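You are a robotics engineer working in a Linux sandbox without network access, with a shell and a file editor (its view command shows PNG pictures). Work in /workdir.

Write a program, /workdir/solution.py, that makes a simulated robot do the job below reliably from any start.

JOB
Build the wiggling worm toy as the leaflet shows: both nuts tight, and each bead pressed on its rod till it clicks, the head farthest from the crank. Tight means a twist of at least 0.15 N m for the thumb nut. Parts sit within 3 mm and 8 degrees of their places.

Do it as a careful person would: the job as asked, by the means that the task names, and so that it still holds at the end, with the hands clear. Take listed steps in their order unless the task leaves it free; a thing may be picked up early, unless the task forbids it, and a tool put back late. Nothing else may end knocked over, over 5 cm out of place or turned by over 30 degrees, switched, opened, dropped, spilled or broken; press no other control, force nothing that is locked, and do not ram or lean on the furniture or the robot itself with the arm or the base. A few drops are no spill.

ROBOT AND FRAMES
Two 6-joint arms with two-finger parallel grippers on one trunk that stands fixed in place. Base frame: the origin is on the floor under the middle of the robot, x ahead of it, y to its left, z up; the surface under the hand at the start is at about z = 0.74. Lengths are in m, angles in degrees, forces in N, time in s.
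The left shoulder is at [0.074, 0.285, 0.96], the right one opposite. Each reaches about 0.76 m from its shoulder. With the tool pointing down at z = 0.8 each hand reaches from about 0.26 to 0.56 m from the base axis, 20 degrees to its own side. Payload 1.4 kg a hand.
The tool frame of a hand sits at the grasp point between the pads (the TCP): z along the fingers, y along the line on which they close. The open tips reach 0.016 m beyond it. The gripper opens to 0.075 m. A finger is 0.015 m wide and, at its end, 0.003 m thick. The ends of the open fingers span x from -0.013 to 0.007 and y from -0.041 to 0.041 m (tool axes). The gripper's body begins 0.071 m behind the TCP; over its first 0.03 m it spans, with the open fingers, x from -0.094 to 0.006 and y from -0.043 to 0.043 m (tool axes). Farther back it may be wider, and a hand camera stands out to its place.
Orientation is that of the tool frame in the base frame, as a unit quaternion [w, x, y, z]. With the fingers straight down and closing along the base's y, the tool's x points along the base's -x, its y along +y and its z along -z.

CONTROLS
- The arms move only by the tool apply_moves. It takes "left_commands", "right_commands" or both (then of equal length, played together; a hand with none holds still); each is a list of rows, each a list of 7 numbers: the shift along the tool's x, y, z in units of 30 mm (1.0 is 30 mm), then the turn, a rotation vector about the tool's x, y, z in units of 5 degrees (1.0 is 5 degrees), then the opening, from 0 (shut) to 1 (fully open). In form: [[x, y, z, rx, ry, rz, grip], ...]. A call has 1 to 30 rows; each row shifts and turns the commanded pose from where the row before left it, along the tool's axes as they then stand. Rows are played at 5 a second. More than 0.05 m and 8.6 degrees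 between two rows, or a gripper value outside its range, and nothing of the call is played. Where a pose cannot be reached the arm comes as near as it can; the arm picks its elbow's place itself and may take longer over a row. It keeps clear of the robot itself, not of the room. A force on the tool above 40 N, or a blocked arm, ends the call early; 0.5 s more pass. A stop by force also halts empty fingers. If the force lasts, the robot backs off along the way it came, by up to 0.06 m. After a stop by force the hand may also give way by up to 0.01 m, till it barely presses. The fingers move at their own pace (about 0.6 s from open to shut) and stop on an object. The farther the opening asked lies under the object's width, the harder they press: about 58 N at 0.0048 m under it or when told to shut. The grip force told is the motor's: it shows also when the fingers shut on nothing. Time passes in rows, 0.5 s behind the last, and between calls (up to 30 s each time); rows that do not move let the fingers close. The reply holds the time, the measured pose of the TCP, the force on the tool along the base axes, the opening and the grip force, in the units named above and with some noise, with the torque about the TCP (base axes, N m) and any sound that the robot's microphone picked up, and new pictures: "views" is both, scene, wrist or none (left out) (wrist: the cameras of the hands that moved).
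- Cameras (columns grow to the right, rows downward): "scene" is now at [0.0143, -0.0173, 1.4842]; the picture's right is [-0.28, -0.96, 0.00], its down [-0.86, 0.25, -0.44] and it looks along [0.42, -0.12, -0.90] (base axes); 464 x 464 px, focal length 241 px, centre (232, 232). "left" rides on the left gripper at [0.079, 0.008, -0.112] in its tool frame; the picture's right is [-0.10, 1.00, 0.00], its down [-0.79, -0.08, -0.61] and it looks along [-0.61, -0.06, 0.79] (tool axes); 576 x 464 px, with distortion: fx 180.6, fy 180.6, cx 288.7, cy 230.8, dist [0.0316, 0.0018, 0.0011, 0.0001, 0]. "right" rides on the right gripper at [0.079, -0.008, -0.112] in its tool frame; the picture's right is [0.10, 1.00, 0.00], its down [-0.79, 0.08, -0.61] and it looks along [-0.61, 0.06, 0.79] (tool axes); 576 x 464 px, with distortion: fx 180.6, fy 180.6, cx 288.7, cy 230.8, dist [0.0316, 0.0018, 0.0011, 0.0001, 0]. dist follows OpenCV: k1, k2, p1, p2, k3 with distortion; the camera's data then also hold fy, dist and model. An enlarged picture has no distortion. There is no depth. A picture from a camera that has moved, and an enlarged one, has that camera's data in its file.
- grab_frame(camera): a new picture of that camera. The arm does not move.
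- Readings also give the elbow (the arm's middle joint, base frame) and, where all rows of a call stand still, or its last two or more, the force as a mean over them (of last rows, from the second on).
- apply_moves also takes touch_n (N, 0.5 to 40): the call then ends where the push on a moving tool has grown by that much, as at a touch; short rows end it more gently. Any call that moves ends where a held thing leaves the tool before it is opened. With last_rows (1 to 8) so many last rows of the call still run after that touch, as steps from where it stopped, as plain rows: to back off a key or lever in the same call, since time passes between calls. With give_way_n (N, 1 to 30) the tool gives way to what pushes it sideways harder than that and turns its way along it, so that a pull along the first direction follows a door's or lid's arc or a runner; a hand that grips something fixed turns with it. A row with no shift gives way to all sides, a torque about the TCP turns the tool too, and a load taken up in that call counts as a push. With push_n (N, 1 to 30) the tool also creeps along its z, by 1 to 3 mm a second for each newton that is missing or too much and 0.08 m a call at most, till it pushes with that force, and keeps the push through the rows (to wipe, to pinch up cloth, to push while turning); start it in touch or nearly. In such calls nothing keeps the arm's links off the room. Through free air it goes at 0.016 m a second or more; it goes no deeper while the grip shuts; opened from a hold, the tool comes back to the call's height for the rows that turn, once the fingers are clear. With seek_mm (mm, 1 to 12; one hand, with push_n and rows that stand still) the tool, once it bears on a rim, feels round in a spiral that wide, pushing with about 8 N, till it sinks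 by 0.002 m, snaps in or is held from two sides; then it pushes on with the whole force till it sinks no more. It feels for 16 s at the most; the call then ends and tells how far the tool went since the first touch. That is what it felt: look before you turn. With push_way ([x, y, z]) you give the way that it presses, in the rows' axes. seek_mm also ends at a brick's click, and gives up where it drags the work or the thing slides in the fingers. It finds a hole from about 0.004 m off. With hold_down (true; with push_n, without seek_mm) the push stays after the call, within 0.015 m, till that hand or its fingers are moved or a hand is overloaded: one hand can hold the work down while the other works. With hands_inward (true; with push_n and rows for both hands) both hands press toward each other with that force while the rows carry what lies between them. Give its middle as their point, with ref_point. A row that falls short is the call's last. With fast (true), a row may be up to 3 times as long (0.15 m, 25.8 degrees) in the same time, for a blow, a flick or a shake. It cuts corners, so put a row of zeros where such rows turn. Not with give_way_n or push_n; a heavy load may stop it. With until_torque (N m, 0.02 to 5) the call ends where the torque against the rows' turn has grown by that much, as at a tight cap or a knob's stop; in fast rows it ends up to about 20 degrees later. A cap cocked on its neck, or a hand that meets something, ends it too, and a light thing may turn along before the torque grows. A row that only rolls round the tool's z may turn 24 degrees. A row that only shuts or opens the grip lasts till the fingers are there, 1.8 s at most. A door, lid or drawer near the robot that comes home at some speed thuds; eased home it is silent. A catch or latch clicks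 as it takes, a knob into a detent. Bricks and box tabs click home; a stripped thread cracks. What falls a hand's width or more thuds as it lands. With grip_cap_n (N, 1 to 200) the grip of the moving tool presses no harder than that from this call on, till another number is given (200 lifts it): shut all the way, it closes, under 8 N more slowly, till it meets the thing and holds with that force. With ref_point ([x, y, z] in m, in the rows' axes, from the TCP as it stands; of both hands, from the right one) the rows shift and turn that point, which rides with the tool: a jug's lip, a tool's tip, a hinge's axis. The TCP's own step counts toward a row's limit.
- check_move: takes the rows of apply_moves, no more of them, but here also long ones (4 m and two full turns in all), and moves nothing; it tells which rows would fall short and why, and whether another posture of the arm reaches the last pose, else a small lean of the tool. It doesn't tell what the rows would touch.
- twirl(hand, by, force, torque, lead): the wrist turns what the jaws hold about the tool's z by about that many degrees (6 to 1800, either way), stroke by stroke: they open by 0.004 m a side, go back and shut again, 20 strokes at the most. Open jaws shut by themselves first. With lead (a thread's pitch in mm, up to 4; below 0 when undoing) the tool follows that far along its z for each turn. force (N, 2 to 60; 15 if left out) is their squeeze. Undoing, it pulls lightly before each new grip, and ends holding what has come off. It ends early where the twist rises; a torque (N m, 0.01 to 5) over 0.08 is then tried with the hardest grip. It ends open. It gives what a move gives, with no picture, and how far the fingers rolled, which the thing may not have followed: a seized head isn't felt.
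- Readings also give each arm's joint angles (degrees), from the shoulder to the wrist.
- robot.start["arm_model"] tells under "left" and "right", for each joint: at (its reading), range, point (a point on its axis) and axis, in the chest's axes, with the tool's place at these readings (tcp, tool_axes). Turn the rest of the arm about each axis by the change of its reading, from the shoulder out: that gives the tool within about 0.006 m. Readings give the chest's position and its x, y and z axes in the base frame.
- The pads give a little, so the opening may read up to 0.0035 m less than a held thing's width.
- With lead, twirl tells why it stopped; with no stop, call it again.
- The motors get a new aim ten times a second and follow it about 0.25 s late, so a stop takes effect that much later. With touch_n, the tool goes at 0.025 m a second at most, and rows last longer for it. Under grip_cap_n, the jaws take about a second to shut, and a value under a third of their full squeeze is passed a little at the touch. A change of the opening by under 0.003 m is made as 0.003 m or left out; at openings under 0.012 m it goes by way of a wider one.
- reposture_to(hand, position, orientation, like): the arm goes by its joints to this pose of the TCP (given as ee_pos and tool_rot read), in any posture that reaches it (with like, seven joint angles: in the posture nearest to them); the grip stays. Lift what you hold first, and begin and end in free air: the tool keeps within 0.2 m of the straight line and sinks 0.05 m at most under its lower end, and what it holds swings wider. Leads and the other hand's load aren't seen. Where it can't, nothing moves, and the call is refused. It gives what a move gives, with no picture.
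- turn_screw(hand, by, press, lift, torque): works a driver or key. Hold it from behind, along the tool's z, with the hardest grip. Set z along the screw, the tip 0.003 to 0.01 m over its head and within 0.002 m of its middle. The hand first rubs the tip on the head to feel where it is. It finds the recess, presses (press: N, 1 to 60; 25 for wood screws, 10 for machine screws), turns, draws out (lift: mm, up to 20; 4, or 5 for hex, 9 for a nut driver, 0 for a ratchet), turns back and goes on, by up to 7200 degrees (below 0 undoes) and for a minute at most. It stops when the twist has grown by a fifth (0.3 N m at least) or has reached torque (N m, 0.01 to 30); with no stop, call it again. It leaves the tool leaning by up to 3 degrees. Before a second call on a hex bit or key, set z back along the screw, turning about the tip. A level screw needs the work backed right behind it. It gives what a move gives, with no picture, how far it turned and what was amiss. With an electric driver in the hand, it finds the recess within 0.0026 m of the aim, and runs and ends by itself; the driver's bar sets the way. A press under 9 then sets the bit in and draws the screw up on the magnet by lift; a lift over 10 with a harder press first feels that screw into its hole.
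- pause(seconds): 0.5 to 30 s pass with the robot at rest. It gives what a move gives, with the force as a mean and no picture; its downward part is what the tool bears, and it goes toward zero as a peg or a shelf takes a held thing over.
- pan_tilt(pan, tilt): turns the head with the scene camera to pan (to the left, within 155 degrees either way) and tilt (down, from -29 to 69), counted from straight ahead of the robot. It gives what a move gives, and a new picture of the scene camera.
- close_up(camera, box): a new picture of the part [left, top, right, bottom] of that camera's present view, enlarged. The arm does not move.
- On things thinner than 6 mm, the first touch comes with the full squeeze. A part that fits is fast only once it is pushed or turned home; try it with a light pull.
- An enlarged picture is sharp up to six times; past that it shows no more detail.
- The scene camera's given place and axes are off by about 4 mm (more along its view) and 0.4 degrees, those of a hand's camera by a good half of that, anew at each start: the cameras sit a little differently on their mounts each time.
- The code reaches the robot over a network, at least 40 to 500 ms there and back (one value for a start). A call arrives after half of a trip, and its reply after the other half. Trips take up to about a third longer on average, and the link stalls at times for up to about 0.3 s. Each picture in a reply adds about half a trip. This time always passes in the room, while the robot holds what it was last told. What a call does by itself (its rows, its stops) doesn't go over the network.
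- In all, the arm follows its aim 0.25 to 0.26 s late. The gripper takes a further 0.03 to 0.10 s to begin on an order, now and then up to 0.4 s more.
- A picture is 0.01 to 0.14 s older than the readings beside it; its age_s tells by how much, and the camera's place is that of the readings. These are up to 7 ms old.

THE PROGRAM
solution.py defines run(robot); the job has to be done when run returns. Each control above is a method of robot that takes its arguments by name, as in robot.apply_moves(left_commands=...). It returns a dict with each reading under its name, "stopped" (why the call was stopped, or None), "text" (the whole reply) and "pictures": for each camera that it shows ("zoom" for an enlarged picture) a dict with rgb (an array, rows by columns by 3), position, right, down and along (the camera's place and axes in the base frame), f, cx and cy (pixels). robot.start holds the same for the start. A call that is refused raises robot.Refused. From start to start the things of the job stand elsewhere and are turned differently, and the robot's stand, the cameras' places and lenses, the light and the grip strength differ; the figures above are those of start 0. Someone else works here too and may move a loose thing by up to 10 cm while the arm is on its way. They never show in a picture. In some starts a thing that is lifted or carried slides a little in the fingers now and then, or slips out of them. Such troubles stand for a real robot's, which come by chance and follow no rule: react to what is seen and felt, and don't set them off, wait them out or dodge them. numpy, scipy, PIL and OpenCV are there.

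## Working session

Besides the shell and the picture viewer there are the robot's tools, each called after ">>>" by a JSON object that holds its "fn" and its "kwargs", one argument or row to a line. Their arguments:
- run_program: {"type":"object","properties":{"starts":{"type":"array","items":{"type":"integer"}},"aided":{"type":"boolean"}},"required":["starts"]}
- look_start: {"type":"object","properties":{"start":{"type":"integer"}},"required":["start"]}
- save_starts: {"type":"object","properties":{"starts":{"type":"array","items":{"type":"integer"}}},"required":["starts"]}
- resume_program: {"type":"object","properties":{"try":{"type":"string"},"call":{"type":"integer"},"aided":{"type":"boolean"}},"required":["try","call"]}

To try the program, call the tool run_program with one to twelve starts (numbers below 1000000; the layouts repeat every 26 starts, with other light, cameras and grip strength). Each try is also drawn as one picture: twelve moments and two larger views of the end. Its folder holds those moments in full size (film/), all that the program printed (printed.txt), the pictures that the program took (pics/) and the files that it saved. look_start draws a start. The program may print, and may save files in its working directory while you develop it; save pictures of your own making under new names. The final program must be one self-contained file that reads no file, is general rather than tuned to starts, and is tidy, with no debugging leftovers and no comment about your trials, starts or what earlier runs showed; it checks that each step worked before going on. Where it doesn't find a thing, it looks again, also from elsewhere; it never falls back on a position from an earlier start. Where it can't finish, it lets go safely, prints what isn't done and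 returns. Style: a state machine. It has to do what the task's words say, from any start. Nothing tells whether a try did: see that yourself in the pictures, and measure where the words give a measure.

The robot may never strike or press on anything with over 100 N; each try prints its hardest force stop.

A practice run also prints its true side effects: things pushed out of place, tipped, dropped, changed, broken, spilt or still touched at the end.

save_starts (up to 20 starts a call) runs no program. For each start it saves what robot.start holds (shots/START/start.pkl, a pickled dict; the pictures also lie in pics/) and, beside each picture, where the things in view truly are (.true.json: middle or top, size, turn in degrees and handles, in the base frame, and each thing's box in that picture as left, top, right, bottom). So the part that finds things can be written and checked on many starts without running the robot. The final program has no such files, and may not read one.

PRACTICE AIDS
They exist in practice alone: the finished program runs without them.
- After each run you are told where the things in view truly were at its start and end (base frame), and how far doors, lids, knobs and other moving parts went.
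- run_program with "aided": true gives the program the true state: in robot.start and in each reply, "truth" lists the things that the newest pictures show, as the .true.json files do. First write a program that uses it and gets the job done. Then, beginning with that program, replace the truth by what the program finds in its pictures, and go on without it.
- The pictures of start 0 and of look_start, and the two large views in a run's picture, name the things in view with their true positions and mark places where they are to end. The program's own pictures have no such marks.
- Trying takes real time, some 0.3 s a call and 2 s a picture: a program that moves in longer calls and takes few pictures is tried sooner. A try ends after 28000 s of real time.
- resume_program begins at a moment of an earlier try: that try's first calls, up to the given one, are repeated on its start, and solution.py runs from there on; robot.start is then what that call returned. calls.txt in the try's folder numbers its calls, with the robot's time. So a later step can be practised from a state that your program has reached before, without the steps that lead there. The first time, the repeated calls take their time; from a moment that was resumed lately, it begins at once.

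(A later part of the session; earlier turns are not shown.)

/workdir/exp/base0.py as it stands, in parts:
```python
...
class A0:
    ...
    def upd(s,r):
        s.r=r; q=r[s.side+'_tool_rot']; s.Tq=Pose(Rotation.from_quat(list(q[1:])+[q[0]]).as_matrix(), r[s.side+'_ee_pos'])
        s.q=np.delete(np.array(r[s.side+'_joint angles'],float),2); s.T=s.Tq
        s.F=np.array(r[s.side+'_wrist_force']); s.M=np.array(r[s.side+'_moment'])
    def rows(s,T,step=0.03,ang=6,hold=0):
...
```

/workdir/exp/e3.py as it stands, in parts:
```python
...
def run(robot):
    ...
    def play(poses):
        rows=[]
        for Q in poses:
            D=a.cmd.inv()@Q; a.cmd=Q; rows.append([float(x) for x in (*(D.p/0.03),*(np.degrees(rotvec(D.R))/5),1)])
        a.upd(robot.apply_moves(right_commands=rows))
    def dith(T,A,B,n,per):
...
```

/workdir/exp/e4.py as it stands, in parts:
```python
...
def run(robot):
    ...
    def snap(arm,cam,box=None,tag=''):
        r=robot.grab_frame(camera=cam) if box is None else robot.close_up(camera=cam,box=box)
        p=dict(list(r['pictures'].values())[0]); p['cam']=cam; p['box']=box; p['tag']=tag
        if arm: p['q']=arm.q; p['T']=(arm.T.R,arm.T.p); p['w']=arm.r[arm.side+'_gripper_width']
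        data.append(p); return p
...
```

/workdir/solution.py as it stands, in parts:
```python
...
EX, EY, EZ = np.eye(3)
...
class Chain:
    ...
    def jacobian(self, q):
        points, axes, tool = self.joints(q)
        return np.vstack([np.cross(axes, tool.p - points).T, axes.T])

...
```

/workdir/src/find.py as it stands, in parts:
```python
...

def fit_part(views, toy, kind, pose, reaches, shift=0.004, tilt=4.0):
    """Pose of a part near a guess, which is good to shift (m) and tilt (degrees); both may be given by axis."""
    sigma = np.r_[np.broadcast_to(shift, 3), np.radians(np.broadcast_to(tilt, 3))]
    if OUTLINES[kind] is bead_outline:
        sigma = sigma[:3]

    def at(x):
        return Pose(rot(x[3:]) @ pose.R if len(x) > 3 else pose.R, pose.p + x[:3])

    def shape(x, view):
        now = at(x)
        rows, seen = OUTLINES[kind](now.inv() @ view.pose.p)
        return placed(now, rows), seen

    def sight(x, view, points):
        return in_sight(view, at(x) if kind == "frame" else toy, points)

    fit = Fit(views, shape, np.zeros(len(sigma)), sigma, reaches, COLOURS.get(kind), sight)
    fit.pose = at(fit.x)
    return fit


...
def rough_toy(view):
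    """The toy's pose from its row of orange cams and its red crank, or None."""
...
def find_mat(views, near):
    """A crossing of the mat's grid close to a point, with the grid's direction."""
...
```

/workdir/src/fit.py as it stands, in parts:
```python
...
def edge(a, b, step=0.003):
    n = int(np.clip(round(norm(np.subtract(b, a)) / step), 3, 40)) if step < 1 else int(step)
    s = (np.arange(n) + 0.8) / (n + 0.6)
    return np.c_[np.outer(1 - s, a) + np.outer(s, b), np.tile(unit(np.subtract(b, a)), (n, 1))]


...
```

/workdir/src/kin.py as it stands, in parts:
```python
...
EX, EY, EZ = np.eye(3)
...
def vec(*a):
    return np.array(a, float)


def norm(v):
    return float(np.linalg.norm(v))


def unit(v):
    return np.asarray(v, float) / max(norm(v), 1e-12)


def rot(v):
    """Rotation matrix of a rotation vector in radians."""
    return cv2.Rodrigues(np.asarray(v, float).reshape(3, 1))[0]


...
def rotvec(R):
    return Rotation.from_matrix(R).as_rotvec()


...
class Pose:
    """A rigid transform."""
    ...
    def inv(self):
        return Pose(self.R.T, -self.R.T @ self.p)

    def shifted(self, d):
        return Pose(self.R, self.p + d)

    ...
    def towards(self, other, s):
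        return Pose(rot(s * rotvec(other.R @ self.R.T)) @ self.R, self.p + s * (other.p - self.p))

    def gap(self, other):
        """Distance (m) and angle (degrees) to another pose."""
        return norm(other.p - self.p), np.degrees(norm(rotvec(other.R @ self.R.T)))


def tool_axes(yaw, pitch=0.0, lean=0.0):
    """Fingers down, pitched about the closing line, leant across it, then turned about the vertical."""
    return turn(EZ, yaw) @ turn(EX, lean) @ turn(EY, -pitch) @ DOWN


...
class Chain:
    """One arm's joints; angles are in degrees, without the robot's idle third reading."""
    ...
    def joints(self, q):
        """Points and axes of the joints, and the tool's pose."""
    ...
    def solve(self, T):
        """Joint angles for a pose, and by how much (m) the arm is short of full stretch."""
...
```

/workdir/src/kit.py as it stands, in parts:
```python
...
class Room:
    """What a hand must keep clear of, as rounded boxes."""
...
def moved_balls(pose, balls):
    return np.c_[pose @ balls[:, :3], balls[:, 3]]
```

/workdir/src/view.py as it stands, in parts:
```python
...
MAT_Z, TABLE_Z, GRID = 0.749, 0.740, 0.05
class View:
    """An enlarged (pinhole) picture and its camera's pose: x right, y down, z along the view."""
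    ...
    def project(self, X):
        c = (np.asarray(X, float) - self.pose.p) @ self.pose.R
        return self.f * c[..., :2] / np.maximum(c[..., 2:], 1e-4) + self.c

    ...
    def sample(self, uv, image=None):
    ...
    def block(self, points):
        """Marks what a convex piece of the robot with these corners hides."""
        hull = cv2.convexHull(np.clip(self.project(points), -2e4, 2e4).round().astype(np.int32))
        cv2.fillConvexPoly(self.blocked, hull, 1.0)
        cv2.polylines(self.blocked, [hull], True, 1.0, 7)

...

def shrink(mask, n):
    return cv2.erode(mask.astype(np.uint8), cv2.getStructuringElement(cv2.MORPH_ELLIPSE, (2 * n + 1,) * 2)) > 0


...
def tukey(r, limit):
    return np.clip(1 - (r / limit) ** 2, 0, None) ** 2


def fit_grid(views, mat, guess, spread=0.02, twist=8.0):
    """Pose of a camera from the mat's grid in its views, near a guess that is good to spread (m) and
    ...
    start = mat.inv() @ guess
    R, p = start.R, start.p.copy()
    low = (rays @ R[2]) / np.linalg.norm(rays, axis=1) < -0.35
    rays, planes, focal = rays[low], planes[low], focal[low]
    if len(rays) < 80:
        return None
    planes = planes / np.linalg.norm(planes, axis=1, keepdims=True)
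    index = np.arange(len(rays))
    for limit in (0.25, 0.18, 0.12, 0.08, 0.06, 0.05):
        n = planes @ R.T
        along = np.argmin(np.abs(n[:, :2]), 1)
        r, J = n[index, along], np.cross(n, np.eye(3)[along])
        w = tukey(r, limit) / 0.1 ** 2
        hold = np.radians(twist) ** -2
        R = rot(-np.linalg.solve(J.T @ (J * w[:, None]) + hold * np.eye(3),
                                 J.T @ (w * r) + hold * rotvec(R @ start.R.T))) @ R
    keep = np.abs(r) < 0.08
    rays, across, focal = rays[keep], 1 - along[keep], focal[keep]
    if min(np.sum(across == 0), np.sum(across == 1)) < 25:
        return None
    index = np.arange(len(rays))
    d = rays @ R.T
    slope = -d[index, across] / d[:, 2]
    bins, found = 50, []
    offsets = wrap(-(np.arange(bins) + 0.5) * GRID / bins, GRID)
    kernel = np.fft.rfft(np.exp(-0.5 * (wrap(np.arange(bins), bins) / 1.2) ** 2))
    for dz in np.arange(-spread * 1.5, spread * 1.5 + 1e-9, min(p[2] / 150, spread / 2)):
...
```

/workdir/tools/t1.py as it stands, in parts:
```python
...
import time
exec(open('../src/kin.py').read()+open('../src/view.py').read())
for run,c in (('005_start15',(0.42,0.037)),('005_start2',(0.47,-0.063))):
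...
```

View /workdir/v/a.png

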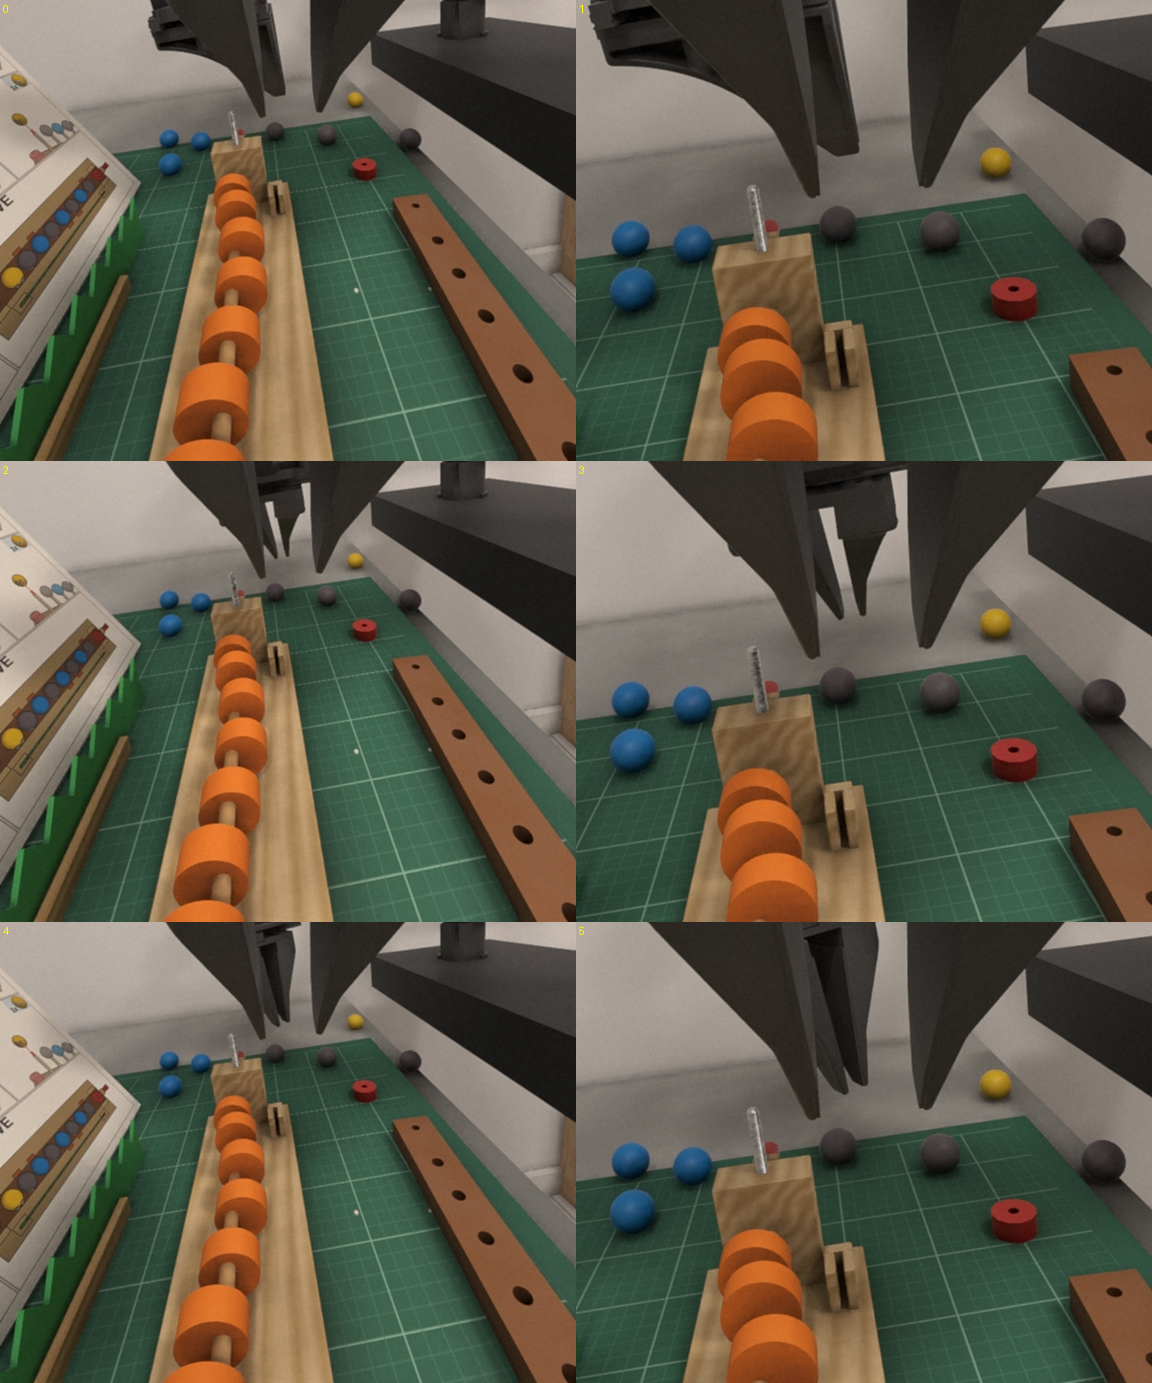

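```bash
cd /workdir && python3 - <<'EOF'
import re
s=open('src/view.py').read()
old=s[s.index("    for limit in (0.25, 0.18, 0.12, 0.08, 0.06, 0.05):"):s.index("    keep = np.abs(r) < 0.08")]
new='''    for limit in (0.25, 0.18, 0.12, 0.08, 0.06, 0.05):
        n = planes @ R.T
        along = np.argmin(np.abs(n[:, :2]), 1)
        r, J = n[index, along], np.cross(n, np.eye(3)[along])
        if twist < 1.5:
            break
        w = tukey(r, limit) / 0.1 ** 2
        hold = np.radians(twist) ** -2
        R = rot(-np.linalg.solve(J.T @ (J * w[:, None]) + hold * np.eye(3),
                                 J.T @ (w * r) + hold * rotvec(R @ start.R.T))) @ R
'''
s=s.replace(old,new)
s=s.replace('''def shrink(mask, n):''','''class Camera:
    def __init__(self, robot, name):
        picture = robot.start["pictures"][name]
        self.robot, self.name, self.first = robot, name, View(picture)

    def view(self, way, focal):
        """An enlarged picture with about this focal length, round a direction in the camera's axes."""
        size = vec(self.first.w, self.first.h)
        half = size / 2 * np.clip(self.first.f / focal, 1 / 6, 0.98)
        middle = self.first.c + self.first.f * way[:2] / max(way[2], 0.2 * norm(way))
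        middle = np.clip(middle, half + 1, size - half - 1)
        box = [round(float(x), 2) for x in (*(middle - half), *(middle + half))]
        return View(self.robot.close_up(camera=self.name, box=box)["pictures"]["zoom"])


def shrink(mask, n):''')
open('src/view.py','w').write(s)
EOF
cat > src/arm.py <<'EOF'


# ---------------------------------------------------------------- an arm
JAWS = 0.075
PAD = mm(0, 0, 9.5)  # middle of the fingertips' pads in the tool's axes
# A finger's edges and the balls that fill it, with y counted from its pad; then the balls of the rest of the hand.
FINGER_BACK = np.array([(6.5, 2.73, 15), (6.5, 7.39, -11), (6.5, 16.23, -32)]) / 1000
FINGER_FACE = np.array([(6.5, 0, 16), (-5, 0.07, 16), (-13, -0.18, 6.6), (-30, 0.87, -11.5)]) / 1000
FINGER_BALLS = np.array([(4.7, 1.3, 14.2, 1.9), (-3.5, 1.3, 14.2, 1.9), (4, 1.8, 7, 2.6), (-3, 1.8, 7, 2.6),
                         (-10, 1.8, 6, 2.6), (3, 2.7, -2, 3.5), (-7, 2.7, -2, 3.5), (-18, 2.7, -3, 3.5),
                         (2, 3.5, -12, 5), (-11, 3.5, -12, 5), (-26, 3.5, -13, 5), (0, 6, -25, 8), (-18, 6, -25, 8),
                         (-38, 5, -24, 8), (-3, 9, -43, 12), (-26, 9, -43, 12), (-52, 6, -37, 12), (-76, 4, -45, 13),
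                         (-8, 6, -63, 15), (-42, 6, -63, 15), (-76, 4, -63, 15)]) / 1000
HAND_BALLS = np.array([(x, y, -90, 27) for x in (-16, -44, -72) for y in (-21, 21)]
                      + [(-44, 0, -125, 38), (-44, 0, -166, 42), (25, 0, -125, 16), (55, 0, -125, 16),
                         (86, -8, -121, 24), (86, 8, -121, 24)]) / 1000


def finger_outline(width):
    rows = [edge(a, b, n) for line, counts in ((FINGER_BACK, (12, 12)), (FINGER_FACE, (5, 6, 12)))
            for a, b, n in zip(line, line[1:], counts)] + [edge(mm(6.5, 0.5, 16), mm(6.5, 2.1, 16), 4)]
    rows = np.vstack(rows) + np.r_[width / 2 * EY, 0, 0, 0]
    return np.vstack([rows, rows * (1, -1, 1, 1, -1, 1)])


def hand_balls(width):
    finger = FINGER_BALLS + (0, width / 2, 0, 0)
    return np.vstack([finger, finger * (1, -1, 1, 1), HAND_BALLS])


def eased(n):
    return 0.5 - 0.5 * np.cos(np.pi * np.arange(1, n + 1) / n)


class Arm:
    """An arm, moved by where its hand truly is. The motors' readings are off by joint offsets, by sag under
    the arm's weight and by play; a Kalman filter learns these from what the hand's camera sees of the mat."""
    LAG = vec(0.15, 0.27, 0.19, 0.16, 0.18, 0.2)  # degrees by which friction makes each joint trail its aim
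    PLAY = vec(0.12, 0.1, 0.1, 0.15, 0.15, 0.2)
    PRIOR = np.r_[PLAY, [3.0] * 6, 0.2, 0.2, 1.0, 1.0, 0.008, 0.008, 0.002]
    MASSES = (1.47, 0.98, 0.47, 0.4, 0.6)

    def __init__(self, robot, side):
        self.robot, self.side = robot, side
        self.chain, self.camera = Chain(side), Camera(robot, side)
        self.errors, self.doubt = np.zeros(len(self.PRIOR)), np.diag(self.PRIOR ** 2)
        self.read(robot.start)
        self.aim, self.lag, self.opening = self.chain.pose(self.q), np.zeros(6), JAWS
        self.told_mount = self.mount = self.aim.inv() @ self.camera.first.told
        self.mat, self.fixes, self.fixed_at = None, 0, self.q
        self.held, self.in_hand = None, None
        self.rest = Pose(tool_axes(-15 * self.chain.sign, 20), (0.28, -0.36 * self.chain.sign, 1.10))

    # ---- where the hand is
    def read(self, reply):
        w, x, y, z = reply[self.side + "_tool_rot"]
        self.q = self.chain.solve(Pose(Rotation.from_quat([x, y, z, w]).as_matrix(), reply[self.side + "_ee_pos"]))[0]
        self.force = vec(*reply.get(self.side + "_mean force", reply[self.side + "_wrist_force"]))
        self.moment = vec(*reply[self.side + "_moment"])
        self.width = reply[self.side + "_gripper_width"]
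        self.reply = reply

    def error_terms(self, q):
        """How the filter's angle errors add to the joint angles in a posture."""
        points, axes, tool = self.chain.joints(q)
        middles = np.vstack([(points[1:5] + points[2:6]) / 2, tool @ mm(-44, 0, -90)])
        levers = (middles[None] - points[:, None]) * np.triu(np.ones((6, 6)))[:, 1:, None]
        moment = np.tensordot(levers, self.MASSES, (1, 0))
        torque = 9.81 * (axes[:, 1] * moment[:, 0] - axes[:, 0] * moment[:, 1])
        return np.hstack([np.eye(6), np.eye(6), np.diag(torque)[:, 1:5]])

    def true_pose(self, q):
        return self.chain.pose(q + self.error_terms(q) @ self.errors[:-3]).shifted(self.errors[-3:])

    def angles(self, T):
        """The readings at which the hand truly has a pose."""
        q = true = self.chain.solve(T.shifted(-self.errors[-3:]))[0]
        for _ in range(2):
            q = true - self.error_terms(q) @ self.errors[:-3]
        return q

    @property
    def tool(self):
        return self.true_pose(self.q)

    @property
    def load(self):
        """Pose of the held part."""
        return self.tool @ self.in_hand

    def picture(self, way, focal):
        view = self.camera.view(way, focal)
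        self.q = self.chain.solve(view.told @ self.told_mount.inv())[0]
        view.pose = self.mount
        finger = np.vstack([FINGER_BACK, FINGER_FACE, mm(6.5, 0, -60), mm(6.5, 22, -60), mm(-70, 0, -40)])
        for piece in ((0, 1, 3, 4, 5), (1, 2, 5, 6, 7, 8, 9)):
            for s in (1, -1):
                view.block((finger[list(piece)] + self.width / 2 * EY) * (1, s, 1))
        view.pose = self.tool @ self.mount
        return view

    def zoom(self, point, size):
        """An enlarged picture that shows about size (m) round a point."""
        way = (self.tool @ self.mount).inv() @ point
        return self.picture(way, self.camera.first.h * max(way[2], 0.05) / size)

    def look(self):
        """A wide picture, with which the hand's pose is corrected if it shows enough of the mat."""
        view = self.picture(vec(0, -0.52, 1), 320)
        fade = np.r_[[0.7 * np.exp(-norm(self.q - self.fixed_at) / 20)] * 6, np.ones(len(self.PRIOR) - 6)]
        self.errors, self.fixed_at = self.errors * fade, self.q
        self.doubt = self.doubt * np.outer(fade, fade) + np.diag((1 - fade ** 2) * self.PRIOR ** 2)
        guess = self.tool @ self.mount
        found = fit_grid([view], self.mat, guess, *((0.02, 8.0) if self.fixes < 3 else (0.008, 3.0)))
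        view.located = found is not None and (self.fixes < 3 or guess.gap(found[0])[0] < 0.015)
        if view.located:
            pose, info = found
            points, axes, _ = self.chain.joints(self.q)
            J = np.radians(np.vstack([np.cross(axes, guess.p - points).T, axes.T]))
            H = np.c_[J @ self.error_terms(self.q), np.eye(6, 3)]
            noise = 1.5 * np.linalg.inv(info) + np.diag([0.00008 ** 2] * 3 + [0.0003 ** 2] * 3)
            gain = self.doubt @ H.T @ np.linalg.inv(H @ self.doubt @ H.T + noise)
            before = self.tool  # DEV
            self.errors = self.errors + gain @ np.r_[pose.p - guess.p, rotvec(pose.R @ guess.R.T)]
            guess = self.tool @ self.mount
            if self.fixes < 3:
                self.errors = self.errors + gain @ np.r_[pose.p - guess.p, rotvec(pose.R @ guess.R.T)]
            self.doubt = self.doubt - gain @ H @ self.doubt
            self.fixes += 1
            log("   look", self.side, (self.tool.p - before.p) * 1e3, np.degrees(rotvec(self.tool.R @ before.R.T)), vec(*fit_grid.last))  # DEV
        else:  # DEV
            log("   look", self.side, "no grid", found and guess.gap(found[0]))  # DEV
        view.pose = self.tool @ self.mount
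        return view

    def find_fingers(self):
        """Corrects the camera's place on the hand by where it sees the fingertips."""
        views = []
        for width in (0.022, 0.06):
            self.grip(width)
            views.append(self.picture(vec(0, 0.07, 1), 650))
            views[-1].pose, views[-1].width = self.told_mount, self.width

        def shape(x, view):
            rows = finger_outline(view.width) + np.r_[x, 0, 0, 0]
            return rows, np.ones(len(rows), bool)

        def dark(view):
            on = [(0.0065, s * (view.width / 2 + 0.006), z) for s in (-1, 1) for z in mm(-20, -25, -30)]
            return (view.val < 1.35 * np.median(view.sample(view.project(on), view.val)) + 0.03) & (view.sat < 0.33)

        fit = max((Fit(views, shape, y * EY, [0.01] * 3, mm(4, 3, 2, 1, 0.5, 0.3), dark) for y in mm(-4, 0, 4)),
                  key=lambda f: f.share)
        log("fingers", self.side, fit.x * 1e3, fit.share)  # DEV
        if fit.share > 0.5:
            self.mount = self.told_mount.shifted(-fit.x)
        return fit.share > 0.5

    # ---- what the arm can do
    def strain(self, T):
        """How awkward a pose is for the arm: 0 at best, infinite where it is out of reach."""
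        q, spare = self.chain.solve(T.shifted(-self.errors[-3:]))
        q = q - self.errors[6:12]
        margin = min(np.min(q - self.chain.LOW), np.min(self.chain.HIGH - q), q[2] - 24)
        if spare < 0.002 or margin < 2:
            return np.inf
        return 4 / margin + ((q[4] - 90) / 70) ** 2 + (q[5] / 130) ** 2

    def clearance(self, room, T, width, load=None):
        """Least gap between the room and the hand at a pose, with balls that it carries (tool axes)."""
        balls = hand_balls(width) if load is None else np.vstack([hand_balls(width), load])
        points = self.chain.joints(self.chain.solve(T)[0])[0]
        links = np.c_[[points[3], (2 * points[3] + points[2]) / 3], [0.045, 0.04]]
        return room.clearance(np.vstack([moved_balls(T, balls), links]))

    # ---- moving
    def send(self, aims, **options):
        """Plays one row for each aim. Tells whether all were played."""
        for first in range(0, len(aims), 30):
            rows = []
            for aim in aims[first:first + 30]:
                step, self.aim = self.aim.inv() @ aim, aim
                rows.append([*map(float, step.p / 0.03), *map(float, np.degrees(rotvec(step.R)) / 5),
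                             float(np.clip(self.opening / JAWS, 0, 1))])
            self.read(self.robot.apply_moves(**{self.side + "_commands": rows}, **options))
            if self.reply["stopped"]:
                log("   STOPPED", self.reply["stopped"])  # DEV
                self.aim, self.lag = self.chain.pose(self.q), np.zeros(6)
                return False
        return True

    def follow(self, postures, free=True, wait=1, **options):
        """Goes through joint angles, each aimed at so that friction brings the joints to rest on them.
        In free air, where the arm comes to rest also tells where the motors' aim is."""
        aims, last = [], self.q
        for q in postures:
            self.lag, last = np.clip(self.lag + 1.5 * (q - last), -self.LAG, self.LAG), q
            start, aim = aims[-1] if aims else self.aim, self.chain.pose(q + self.lag)
            n = int(max(vec(*start.gap(aim)) / (0.048, 8.3))) + 1
            aims += [start.towards(aim, (k + 1) / n) for k in range(n)]
        played = self.send(aims + aims[-1:] * wait, **options)
        if played and free:
            self.aim = self.aim.towards(self.chain.pose(self.q + self.lag), 0.7)
        return played

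    def move(self, T, speed=0.06, **options):
        """Goes straight to a pose."""
        start = self.tool
        n = int(max(vec(*start.gap(T)) / (0.2 * speed, 5))) + 1
        return self.follow([self.angles(start.towards(T, s)) for s in eased(n)], **options)

    def settle(self, T, within=0.0007, points=(PAD,), tries=6):
        """Corrects the hand's pose till some points (tool axes) are close to where they belong."""
        for _ in range(tries):
            miss = (self.tool @ points - T @ points) * (1, 1, 0.6)
            if np.linalg.norm(miss, axis=1).max() < within:
                return True
            self.move(T)
        return False

    def route(self, room, T):
        """Joint angles along a clear way to a pose, or None."""
        width = self.width if self.held else max(self.width, self.opening)
        load = moved_balls(self.in_hand, self.held.balls()) if self.held else None
        start = self.tool
        ends = [(end.p, min(self.clearance(room, end, width, load) - 0.001, 0.01)) for end in (start, T)]

        def raised(end, height):
            high = end.shifted(max(height - end.p[2], 0) * EZ)
            inward = unit((self.chain.base - end.p) * (1, 1, 0))
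            return next((p for p in (high.shifted(d * inward) for d in np.arange(0, 0.2, 0.01))
                         if self.strain(p) < np.inf), end)

        def clear(pose):
            need = min(min(gap + 0.12 * norm(pose.p - p) for p, gap in ends), 0.01)
            return self.clearance(room, pose, width, load) > need

        for height in [0] + list(MAT_Z + np.arange(0.06, 0.36, 0.03)):
            stops = np.array([self.q] + [self.angles(p) for p in (raised(start, height), raised(T, height), T)])
            dense = np.vstack([np.linspace(a, b, 16) for a, b in zip(stops, stops[1:])])
            poses = [self.chain.pose(q) for q in dense]
            rows = np.cumsum([0] + [max(vec(*a.gap(b)) / (0.028, 5.2)) + 1e-6 for a, b in zip(poses, poses[1:])])

            def along(shares):
                return np.array([np.interp(shares * rows[-1], rows, column) for column in dense.T]).T

            if all(clear(self.true_pose(q)) for q in along(np.linspace(0, 1, int(3 * rows[-1]) + 3))):
                return along(eased(int(rows[-1]) + 2))
        return None

    def travel(self, room, T):
        way = self.route(room, T)
        if way is None:  # DEV
            log("   NO ROUTE", self.side, self.tool.p, T.p)  # DEV
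        return way is not None and self.follow(way, wait=2) and self.tool.gap(T)[0] < 0.015

    def grip(self, width, force=200):
        self.opening = width
        self.send([self.aim] * 2, grip_cap_n=force)
EOF
cat > src/dev.py <<'EOF'


import os, pickle, sys, time
np.set_printoptions(precision=2, suppress=True, linewidth=200, legacy="1.25")
_LOG = {"f": None, "n": 0, "calls": 0, "t": 0.0, "truth": None}


def log(*a):
    a = [round(float(x), 3) if isinstance(x, (float, np.floating)) else x for x in a]
    print(f"[{_LOG['calls']} {_LOG['t']:.0f}]", *a, file=_LOG["f"] or sys.stdout, flush=True)


class Spy:
    def __init__(self, robot):
        self._r = robot
        _LOG["f"] = open("log.txt", "w")
        _LOG["truth"] = robot.start.get("truth")
        os.makedirs("dbg", exist_ok=True)

    def __getattr__(self, name):
        f = getattr(self._r, name)
        if name in ("start", "Refused"):
            return f

        def call(**kw):
            r = f(**kw)
            _LOG["calls"] += 1
            _LOG["t"] = r.get("t", _LOG["t"])
            if r.get("truth"):
                _LOG["truth"] = r["truth"]
            known = ("t:", "left_", "right_", "chest", "head pan", "left joints", "right joints")
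            extra = [l for l in r["text"].splitlines() if not l.startswith(known)]
            if extra and name not in ("close_up", "pan_tilt", "grab_frame"):
                log("   TEXT", " | ".join(extra)[:400])
            return r
        return call


def dbg(tag, views, fit=None, pts=None, **extra):
    """Saves views (with poses) for offline work."""
    views = views if isinstance(views, (list, tuple)) else [views]
    if _LOG["f"] is None:
        return
    out = []
    for v in views:
        marks = None
        if fit is not None and getattr(fit, "count", 0):
            k = 0
            for w, rows, found in fit.marks:
                if w is v:
                    marks = (found, fit.good[k:k + len(rows)])
                k += len(rows)
        out.append(dict(jpg=cv2.imencode(".jpg", v.rgb[..., ::-1], [cv2.IMWRITE_JPEG_QUALITY, 96, cv2.IMWRITE_JPEG_SAMPLING_FACTOR, cv2.IMWRITE_JPEG_SAMPLING_FACTOR_444])[1], f=v.f, c=v.c, R=v.pose.R, p=v.pose.p,
                        blocked=np.packbits(v.blocked > 0.5), marks=marks, pts=pts))
    extra = {k: (v.R, v.p) if isinstance(v, Pose) else v for k, v in extra.items()}
    pickle.dump((out, extra), open(f"dbg/{_LOG['calls']:04d}_{tag}.pkl", "wb"))


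def truth_near(p):
    T = _LOG["truth"]
    if not T:
        return None
    t = min(T, key=lambda t: norm(np.array(t["centre"]) - p))
    return t["name"], (np.array(t["centre"]) - p) * 1e3, {k: v for k, v in t.items() if k in ("yaw", "tilt", "turn")}
EOF
python3 -c "
import json;t=json.load(open('/workdir/shots/9/pics/000_scene.true.json'));print(t[12] if isinstance(t,list) else str(t)[:1500])" ; ls shots/9 shots/9/pics; df -h /workdir | tail -1; du -sh runs; head -5 runs/008_start0/calls.txt
```

```text
{'time_s': 0.0, 'things': [{'name': 'guide bar', 'centre': [0.415, -0.063, 0.758], 'size': [0.32, 0.032, 0.018], 'yaw': -90.0, 'tilt': 0, 'foot_top_z': [0.749, 0.767], 'box': [171, 231, 265, 259]}, {'name': 'grass card', 'centre': [0.66, -0.063, 0.773], 'size': [0.252, 0.003, 0.043], 'yaw': -90.0, 'tilt': 0, 'foot_top_z': [0.752, 0.795], 'box': [173, 180, 238, 198]}, {'name': 'push rod', 'centre': [0.47, 0.204, 0.791], 'size': [0.008, 0.008, 0.085], 'yaw': -90.0, 'tilt': 0, 'foot_top_z': [0.749, 0.834], 'box': [131, 234, 140, 245]}, {'name': 'push rod', 'centre': [0.52, 0.204, 0.791], 'size': [0.008, 0.008, 0.085], 'yaw': -90.0, 'tilt': 0, 'foot_top_z': [0.749, 0.834], 'box': [130, 221, 139, 233]}, {'name': 'push rod', 'centre': [0.57, 0.204, 0.791], 'size': [0.008, 0.008, 0.085], 'yaw': -90.0, 'tilt': 0, 'foot_top_z': [0.749, 0.834], 'box': [130, 209, 139, 222]}, {'name': 'push rod', 'centre': [0.62, 0.204, 0.791], 'size': [0.008, 0.008, 0.085], 'yaw': -90.0, 'tilt': 0, 'foot_top_z': [0.749, 0.834], 'box': [130, 198, 139, 211]}, {'name': 'push rod', 'centre': [0.47, 0.156, 0.791], 'size': [0.008, 0.008, 0.085], 'yaw': -90.0, 'tilt': 0, 'foot_top_z': [0.749, 0.834], 'box': [146, 231, 154, 243]}, {'name': 'push rod', 'centre': [0.52, 0.156, 0.791], 'size': [0.008, 0.008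, 0.085], 'yaw': -90.0, 'tilt': 0, 'foot_top_z': [0.749, 0.834], 'box': [145, 219, 153, 231]}, {'name': 'push rod', 'centre': [0.57, 0.156, 0.791], 'size': [0.008, 0.008, 0.085], 'yaw': -90.0, 'tilt': 0, 'foot_t
shots/9:
pics
start.pkl

shots/9/pics:
000_left.json
000_left.png
000_left.true.json
000_right.json
000_right.png
000_right.true.json
000_scene.json
000_scene.png
000_scene.true.json
/dev/vda        252G  2.2G   79G   3% /
765M	runs
1 2.8 s apply_moves
2 4.1 s apply_moves
3 5.5 s apply_moves
4 6.9 s apply_moves
5 8.2 s apply_moves
```

```bash
cd /workdir && python3 - <<'EOF'
s=open('src/find.py').read()
s=s.replace('''def fit_part(views, toy, kind, pose, reaches, shift=0.004, tilt=4.0):
    """Pose of a part near a guess, which is good to shift (m) and tilt (degrees); both may be given by axis."""''','''def fit_part(views, toy, kind, pose, reaches, shift=0.004, tilt=4.0, axes=np.eye(3)):
    """Pose of a part near a guess, which is good to shift (m) and tilt (degrees) along each of the axes."""''')
s=s.replace("return Pose(rot(x[3:]) @ pose.R if len(x) > 3 else pose.R, pose.p + x[:3])","return Pose(rot(axes @ x[3:]) @ pose.R if len(x) > 3 else pose.R, pose.p + axes @ x[:3])")
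open('src/find.py','w').write(s)
EOF
cat > tools/build.py <<'EOF'
import sys,os
mode=sys.argv[1]; os.chdir('/workdir')
names=['head','kin']+(['dev'] if mode!='final' else [])+['view','fit','kit','find','arm','plan','job']
s=''.join(open(f'src/{n}.py').read() for n in names if os.path.exists(f'src/{n}.py'))
if mode=='final': s=''.join(l for l in s.splitlines(True) if not l.rstrip().endswith('# DEV'))
for extra in sys.argv[2:]: s+='\n'+(open(extra).read() if extra.endswith('.py') else extra+'\n')
compile(s,'solution.py','exec')
open('solution.py' if mode!='lib' else 'tools/lib.py','w').write(s)
print(len(s.splitlines()),'lines')
EOF
cat > exp/x1.py <<'EOF'
def setup(robot):
    arms={s:Arm(robot,s) for s in ('left','right')}
    room=Room(None,[])
    for a in arms.values(): a.travel(room,a.rest)
    cam=Camera(robot,'scene')
    v=View(robot.pan_tilt(pan=0,tilt=57)['pictures']['scene'])
    over=cam.view(vec(0,0,1),450); toy=rough_toy(over); log('rough',toy.p)
    V=[cam.view(over.told.inv()@(toy@vec(dx,dy,0)),1100) for dx in (-.11,.1) for dy in (-.3,-.06,.18)]
    mat=find_mat(V,toy.p); P,_=fit_grid(V,mat,over.told,.01,.5)
    for v in V+[over]: v.pose=P; v.block(np.array([(x,y,.893) for x in (0,.156) for y in (-.42,.42)]))
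    toy=fit_part(V,rough_toy(over),'frame',rough_toy(over),mm(10,8,6,4,3,2,1,.7),(.01,.01,1e-6),(1e-4,1e-4,3)).pose
    log('toy',toy.p*1e3,(mat.inv()@toy).p*1e3)
    for a in arms.values(): a.mat=mat; a.find_fingers()
    return arms,toy,V
def run(robot):
    robot=Spy(robot)
    arms,toy,V=setup(robot); a=arms['right']
    room=Room(toy,[])
    for x,y,z,yaw,pitch in ((-.05,-.2,.2,0,10),(-.02,-.15,.15,50,25),(-.09,-.05,.1,20,20)):
        a.travel(room,toy@Pose(tool_axes(yaw,pitch),(x,y,z))); a.look()
    a.grip(0)
    def show(tag): log(tag,'tool',(toy.inv()@a.tool).p*1e3,'aim-read',(a.aim.p-a.chain.pose(a.q).p)*1e3,'dq',a.chain.solve(a.aim)[0]-a.q,'F',a.force,'M',a.moment,'tau',a.chain.jacobian(a.q).T@np.r_[a.force,0,0,0])
    T=toy@Pose(tool_axes(20,25),(-.085,0.06,.022)); a.travel(room,T); a.settle(T); a.look(); a.settle(T); show('above')
    for dz in (3,6,9,14,20,30,40):
        a.send([a.chain.pose(a.angles(T.shifted(-dz*1e-3*EZ)))]*4); show(dz)
        if dz in (9,20,40): e=a.errors.copy(),a.doubt.copy(); a.look(); show('seen'); a.errors,a.doubt=e
    a.send([a.chain.pose(a.angles(T))]*4); show('back'); a.settle(T)
    a.move(T.shifted(-.04*EZ),touch_n=6); show('touch'); a.send([a.aim]*3); show('after'); a.send([a.aim.shifted(.012*EZ)]*4); show('up12')
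    a.settle(T); a.settle(T); show('above')
    a.send([a.aim]*15,push_n=20,push_way=[float(x) for x in a.aim.R.T@-EZ]); show('push'); a.look(); show('seen'); a.send([a.aim]*3); show('after'); a.send([a.aim.shifted(.015*EZ)]*4); show('up15')
    a.send([a.aim.shifted(.03*EZ)]*4); show('up45'); a.move(T.shifted(.04*EZ)); a.move(T.shifted(.04*EZ)); a.look()
    # does the frame slide?
    T=toy@Pose(tool_axes(10,40),(-.045,-.146,.068)); a.travel(room,T); a.settle(T); 
    def frame():
        v=a.look(); f=fit_part([v],toy,'frame',toy,mm(6,4,3,2,1,.7),(.01,.01,1e-6),(1e-4,1e-4,3)); log('frame',f.x[:3]*1e3,np.degrees(f.x[5]),f.share); dbg('frame',v,f)
    frame()
    for dx in (8,16,24,32): a.send([a.chain.pose(a.angles(T.shifted(dx*1e-3*EX)))]*4); show(dx)
    a.send([a.chain.pose(a.angles(T))]*4); frame()
EOF
python3 tools/build.py dev exp/x1.py
```

```text
1138 lines
```

>>> {"fn": "run_program", "kwargs": {
  "starts": [15],
  "aided": true
}}

```text
start 15: the program ran to its end; ended at 98 s after 84 calls; force stops 0; side effects: none; picture: runs/009_start15/film.png
truly, at the start (base frame, m): guide bar middle [0.265, 0.037, 0.758], turned -90.0 degrees; grass card middle [0.51, 0.037, 0.773], turned -90.0 degrees; push rod middle [0.32, 0.304, 0.791], turned -90.0 degrees; push rod middle [0.37, 0.304, 0.791], turned -90.0 degrees; push rod middle [0.42, 0.304, 0.791], turned -90.0 degrees; push rod middle [0.47, 0.304, 0.791], turned -90.0 degrees; push rod middle [0.32, 0.256, 0.791], turned -90.0 degrees; push rod middle [0.37, 0.256, 0.791], turned -90.0 degrees; push rod middle [0.42, 0.256, 0.791], turned -90.0 degrees; push rod middle [0.47, 0.256, 0.791], turned -90.0 degrees; thumb nut middle [0.321, -0.122, 0.755], turned -49.0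 degrees; thumb nut middle [0.331, -0.06, 0.755], turned -43.0 degrees; head bead middle [0.407, -0.286, 0.762], turned 0.0 degrees; body bead middle [0.216, -0.072, 0.762], turned 99.0 degrees; body bead middle [0.527, -0.269, 0.762], turned -2.0 degrees; body bead middle [0.37, -0.237, 0.762], turned 35.0 degrees
truly, at the end (base frame, m): guide bar middle [0.265, 0.037, 0.758], turned -90.0 degrees; grass card middle [0.51, 0.037, 0.773], turned -90.0 degrees; push rod middle [0.32, 0.304, 0.791], turned -90.0 degrees; push rod middle [0.37, 0.304, 0.791], turned -90.0 degrees; push rod middle [0.42, 0.304, 0.791], turned -90.0 degrees; push rod middle [0.47, 0.304, 0.791], turned -90.0 degrees; push rod middle [0.32, 0.256, 0.791], turned -90.0 degrees; push rod middle [0.37, 0.256, 0.791], turned -90.0 degrees; push rod middle [0.42, 0.256, 0.791], turned -90.0 degrees; push rod middle [0.47, 0.256, 0.791], turned -90.0 degrees; thumb nut middle [0.321, -0.122, 0.755], turned -49.0 degrees; thumb nut middle [0.341, 0.008, 0.755], turned -43.0 degrees; head bead middle [0.407, -0.286, 0.762], turned 0.0 degrees; body bead middle [0.216, -0.072, 0.762], turned 99.0 degrees; body bead middle [0.527, -0.269, 0.762], turned -2.0 degrees; body bead middle [0.37, -0.237, 0.762], turned 35.0 degrees
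```

```bash
cd /workdir && cat runs/009_start15/log.txt
```

```text
[4 8] rough [0.41 0.04 0.75]
[10 8] toy [409.4   41.07 749.  ] [-14.79  12.48  -0.  ]
[14 13] fingers left [ 1.87  1.28 -1.33] 0.613
[18 16] fingers right [-0.28  1.89  0.53] 0.564
[20 20]    look right [ 0.81  0.42 -0.01] [-0.1   0.94  3.61] [2075.      1.      0.08  902.   1173.  ]
[22 23]    look right [ 0.73 -1.75 -0.52] [-0.35 -0.33  0.06] [1901.      1.      0.09 1062.    839.  ]
[24 26]    look right [-0.79 -2.45 -2.73] [-0.51  0.19  0.1 ] [1313.      1.      0.08  559.    754.  ]
[31 34]    look right [ 0.9  -0.29  1.69] [ 0.05 -0.17  0.21] [1007.      1.      0.12  486.    519.  ]
[37 40] above tool [-83.87  61.32  23.79] aim-read [0.84 2.07 2.7 ] dq [ 0.06 -0.25 -0.1  -0.17  0.1   0.19] F [0.6 1.  0. ] M [-0.07 -0.01  0.02] tau [ 0.02 -0.21 -0.43 -0.28 -0.01  0.03]
[38 42] 3 tool [-84.24  59.89  21.25] aim-read [-0.74  0.16 -2.25] dq [ 0.11  0.44 -0.32  0.22  0.08 -0.02] F [-0.06 -0.06  0.38] M [-0.06  0.02  0.  ] tau [ 0.01 -0.16 -0.07 -0.    0.   -0.  ]
[39 43] 6 tool [-84.56  60.05  19.45] aim-read [-0.41  0.03 -3.44] dq [ 0.04  0.63 -0.39  0.14 -0.03 -0.07] F [0.04 0.22 1.44] M [-0.05  0.02  0.  ] tau [ 0.04 -0.71 -0.47 -0.13  0.01  0.01]
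[40 44] 9 tool [-84.77  60.21  17.84] aim-read [-0.17 -0.11 -4.83] dq [ 0.    0.8  -0.32 -0.1  -0.05 -0.1 ] F [-1.22 -2.6   3.53] M [-0.04  0.06  0.04] tau [-0.18 -1.1   0.09  0.47  0.13 -0.09]
[41 44]    look right [-0.1  -0.13 -0.09] [-0.04 -0.02  0.11] [907.     1.     0.11 452.   455.  ]
[41 44] seen tool [-85.09  60.46  18.17] aim-read [-0.07 -0.26 -5.19] dq [-0.02  0.87 -0.39 -0.03 -0.05 -0.05] F [-1.22 -2.6   3.53] M [-0.04  0.06  0.04] tau [-0.18 -1.1   0.09  0.47  0.13 -0.09]
[42 46] 14 tool [-84.77  60.21  17.54] aim-read [-0.11 -0.   -9.51] dq [ 0.    1.38 -0.18 -0.84 -0.05 -0.1 ] F [-1.01 -1.67  3.76] M [-0.02  0.01  0.01] tau [-0.03 -1.38 -0.31  0.24  0.08 -0.05]
[43 48] 20 tool [-84.26  61.09  17.1 ] aim-read [ -0.53  -0.78 -15.1 ] dq [-0.04  2.05 -0.02 -1.46 -0.18 -0.2 ] F [-1.57 -2.76  5.65] M [-0.07  0.09  0.01] tau [-0.08 -2.03 -0.37  0.41  0.13 -0.09]
[44 48]    look right [-0.04  0.07  0.62] [ 0.01 -0.04  0.1 ] [922.     1.     0.12 447.   475.  ]
[44 48] seen tool [-84.31  61.71  18.19] aim-read [ -0.62  -1.12 -15.53] dq [-0.03  2.14 -0.12 -1.27 -0.08 -0.04] F [-1.57 -2.76  5.65] M [-0.07  0.09  0.01] tau [-0.08 -2.03 -0.38  0.41  0.13 -0.08]
[45 49] 30 tool [-83.01  63.57  16.6 ] aim-read [ -1.61  -3.06 -24.67] dq [-0.07  3.29 -0.02 -1.91 -0.15  0.03] F [-2.   -2.49  9.25] M [-0.13  0.11 -0.03] tau [ 0.17 -3.73 -1.39  0.16  0.11 -0.06]
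[46 51] 40 tool [-82.6   64.26  16.06] aim-read [ -1.88  -3.55 -34.14] dq [-0.08  4.53  0.11 -3.14 -0.16  0.05] F [-3.95 -4.74 13.62] M [-0.19  0.1  -0.03] tau [ 0.37 -5.23 -1.52  0.57  0.12 -0.12]
[47 51]    look right [ 0.51 -0.33  1.8 ] [ 0.03 -0.08  0.09] [926.     1.     0.11 453.   473.  ]
[47 51] seen tool [-82.16  64.7   18.06] aim-read [ -1.93  -4.11 -34.31] dq [-0.12  4.49  0.22 -3.15 -0.19  0.06] F [-3.95 -4.74 13.62] M [-0.19  0.1  -0.03] tau [ 0.38 -5.24 -1.52  0.56  0.12 -0.12]
[48 52] back tool [-85.23  61.22  18.62] aim-read [ 0.22 -1.3   3.35] dq [-0.16 -0.17 -0.75  1.5  -0.2  -0.2 ] F [ 1.84  1.92 -1.53] M [ 0.05 -0.03  0.01] tau [-0.25  0.23 -0.54 -0.52  0.06  0.05]
[55 60]    TEXT stopped in row 2 (right hand): the force on the tool changed by as much as was asked; the commanded pose now lies on the row's line, as far along as the tool got
[55 60]    STOPPED stopped in row 2 (right hand): the force on the tool changed by as much as was asked; the commanded pose now lies on the row's line, as far along as the tool got
[55 60] touch tool [-84.05  61.11  17.98] aim-read [0. 0. 0.] dq [ 0.  0.  0. -0.  0.  0.] F [0.  0.4 0.6] M [-0.03  0.04  0.01] tau [ 0.1  -0.34 -0.29 -0.12 -0.03  0.02]
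[56 61] after tool [-84.44  61.21  18.09] aim-read [ 0.4 -0.1 -0.1] dq [-0.05  0.03 -0.03 -0.    0.01  0.07] F [-0.6  -0.86  0.23] M [0.02 0.   0.  ] tau [ 0.02  0.09  0.32  0.23 -0.   -0.03]
[57 63] up12 tool [-86.44  57.54  23.86] aim-read [2.4 3.7 6.3] dq [-0.03 -0.68 -0.09 -0.44 -0.06 -0.12] F [ 0.14  0.32 -1.66] M [ 0.08  0.02 -0.01] tau [ 0.03  0.7   0.32  0.01 -0.04  0.01]
[66 72] above tool [-85.32  59.8   21.77] aim-read [-0.61  0.23 -0.3 ] dq [ 0.03 -0.02  0.12 -0.13 -0.13  0.04] F [-1.  -1.7  0.1] M [0.01 0.   0.04] tau [-0.04  0.31  0.7   0.46  0.02 -0.06]
[67 76] push tool [-79.91  66.81  15.11] aim-read [-5.91 -6.97  6.  ] dq [-0.21 -1.28  0.19  3.02 -0.99  0.83] F [-3.87 -4.94 13.74] M [-0.17  0.14 -0.02] tau [ 0.29 -5.31 -1.53  0.57  0.19 -0.13]
[68 76]    look right [0.31 0.13 2.47] [ 0.01 -0.2   0.22] [945.     1.     0.11 467.   478.  ]
[68 76] seen tool [-80.09  67.22  17.98] aim-read [-5.55 -7.04  5.66] dq [-0.27 -1.16  0.03  3.13 -1.07  0.79] F [-3.87 -4.94 13.74] M [-0.17  0.14 -0.02] tau [ 0.29 -5.31 -1.53  0.57  0.19 -0.13]
[69 77] after tool [-79.73  67.15  17.64] aim-read [-5.91 -6.97  6.  ] dq [-0.21 -1.28  0.19  3.02 -0.99  0.83] F [-4.75 -6.68 18.44] M [-0.17  0.16  0.02] tau [ 0.19 -7.15 -2.12  0.73  0.32 -0.18]
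[70 78] up15 tool [-79.63  67.05  18.14] aim-read [-6.01 -6.87 20.5 ] dq [-0.22 -2.84 -0.73  5.58 -1.08  0.84] F [-4.29 -4.31 14.45] M [-0.18  0.05 -0.01] tau [ 0.63 -5.71 -1.86  0.44  0.09 -0.1 ]
[71 80] up45 tool [-79.47  66.1   20.36] aim-read [-6.21 -5.87 48.3 ] dq [ 0.01 -5.41 -3.12 10.46 -0.68  0.5 ] F [1.64 3.47 0.16] M [ 0.01 -0.08 -0.03] tau [ 0.25 -0.79 -1.45 -0.91 -0.09  0.12]
[74 83]    look right [-0.33 -0.84 -2.67] [-0.23  0.11 -0.07] [1100.      1.      0.11  505.    595.  ]
[74 83]    NO ROUTE right [0.32 0.09 0.78] [ 0.37 -0.11  0.82]
[78 90]    look right [ 0.4   1.15 -1.64] [0.01 0.2  0.54] [1629.      1.      0.08  803.    826.  ]
[78 90] frame [-1.12 -0.02  0.  ] 0.137 0.65
[79 92] 8 tool [ -38.63 -145.6    69.29] aim-read [ 1.66 -0.44 -1.27] dq [-0.09  0.52 -0.34 -0.05  0.21 -0.24] F [-2.71 -0.71  0.66] M [-0.01 -0.08 -0.03] tau [ 0.31  0.13  0.83  0.47 -0.11 -0.02]
[80 93] 16 tool [ -34.87 -148.09   65.68] aim-read [5.82 1.97 2.45] dq [-0.08  0.34 -0.52 -0.91  0.41 -0.27] F [-2.29 -0.87 -0.19] M [ 0.01  0.07 -0.02] tau [ 0.17  0.4   0.99  0.53 -0.07 -0.03]
[81 95] 24 tool [ -27.44 -148.56   65.77] aim-read [6.38 2.38 2.38] dq [ 0.04  0.4  -0.34 -1.47  0.64 -0.28] F [-3.71 -1.65  0.63] M [-0.01  0.02 -0.02] tau [ 0.19  0.34  1.4   0.79 -0.05 -0.05]
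[82 96] 32 tool [ -20.61 -149.24   64.77] aim-read [7.53 3.   3.42] dq [ 0.08  0.4  -0.59 -1.35  0.79 -0.07] F [-3.68 -1.19  0.64] M [0.   0.05 0.  ] tau [ 0.32  0.3   1.29  0.73 -0.11 -0.03]
[84 98]    look right [ 0.28 -0.7  -0.04] [ 0.    0.01 -0.05] [1906.      1.      0.08  996.    910.  ]
[84 98] frame [-5.46 -0.67 -0.  ] 1.194 0.283
```

```bash
cd /workdir
cat > exp/x2.py <<'EOF'
def run(robot):
    robot=Spy(robot)
    arms,toy,V=setup(robot); a=arms['right']
    room=Room(toy,[]); data=[]; rng=np.random.default_rng(0)
    def rec(tag): data.append(dict(tag=tag,qc=a.chain.solve(a.aim)[0],q=a.q,qr=np.delete(a.reply['right_joint angles'],2),F=a.force,M=a.moment))
    for x,y,z,yaw,pitch in ((-.05,-.2,.2,0,10),(-.02,-.15,.15,50,25),(-.09,.05,.1,20,20),(0,-.05,.15,30,25)):
        a.travel(room,toy@Pose(tool_axes(yaw,pitch),(x,y,z))); a.look()
    q=a.chain.solve(a.aim)[0]
    for j in range(6):
        for d in [1.5]+[.1]*10+[-.1]*12:
            q=q+d*np.eye(6)[j]; a.send([a.chain.pose(q)]*3); rec(('stair',j))
    a.grip(0)
    for yaw,pitch,y in ((20,25,.1),(45,0,.1),(45,42,.1),(-10,35,.1)):
        T=toy@Pose(tool_axes(yaw,pitch),(-.09,y,.021)); a.travel(room,T.shifted(.01*EZ)); a.look(); a.settle(T,.0015); q0=a.angles(T.shifted(-.003*EZ))
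        K=vec(80,80,80,10,10,10); J=a.chain.jacobian(q0); r=T.R@mm(6.5 if pitch else 0,0,16)
        for f in (4,8,12,16,20,25,30,20,10,0):
            F=-f*EZ; q=q0+np.degrees(J.T@np.r_[F,np.cross(r,F)]/K); s=a.aim; e=a.chain.pose(q)
            a.send([s.towards(e,k) for k in (.33,.66,1,1,1,1,1)]); rec(('push',f)); log(f,'dp',(a.tool.p-T.p)*1e3,'dr',np.degrees(rotvec(a.tool.R@T.R.T)),'dq',q-a.q,'moved',a.q-q0,'F',a.force)
        a.move(T.shifted(.03*EZ))
    pickle.dump(data,open('data.pkl','wb'))
EOF
python3 tools/build.py dev exp/x1.py exp/x2.py
```

```text
1159 lines
```

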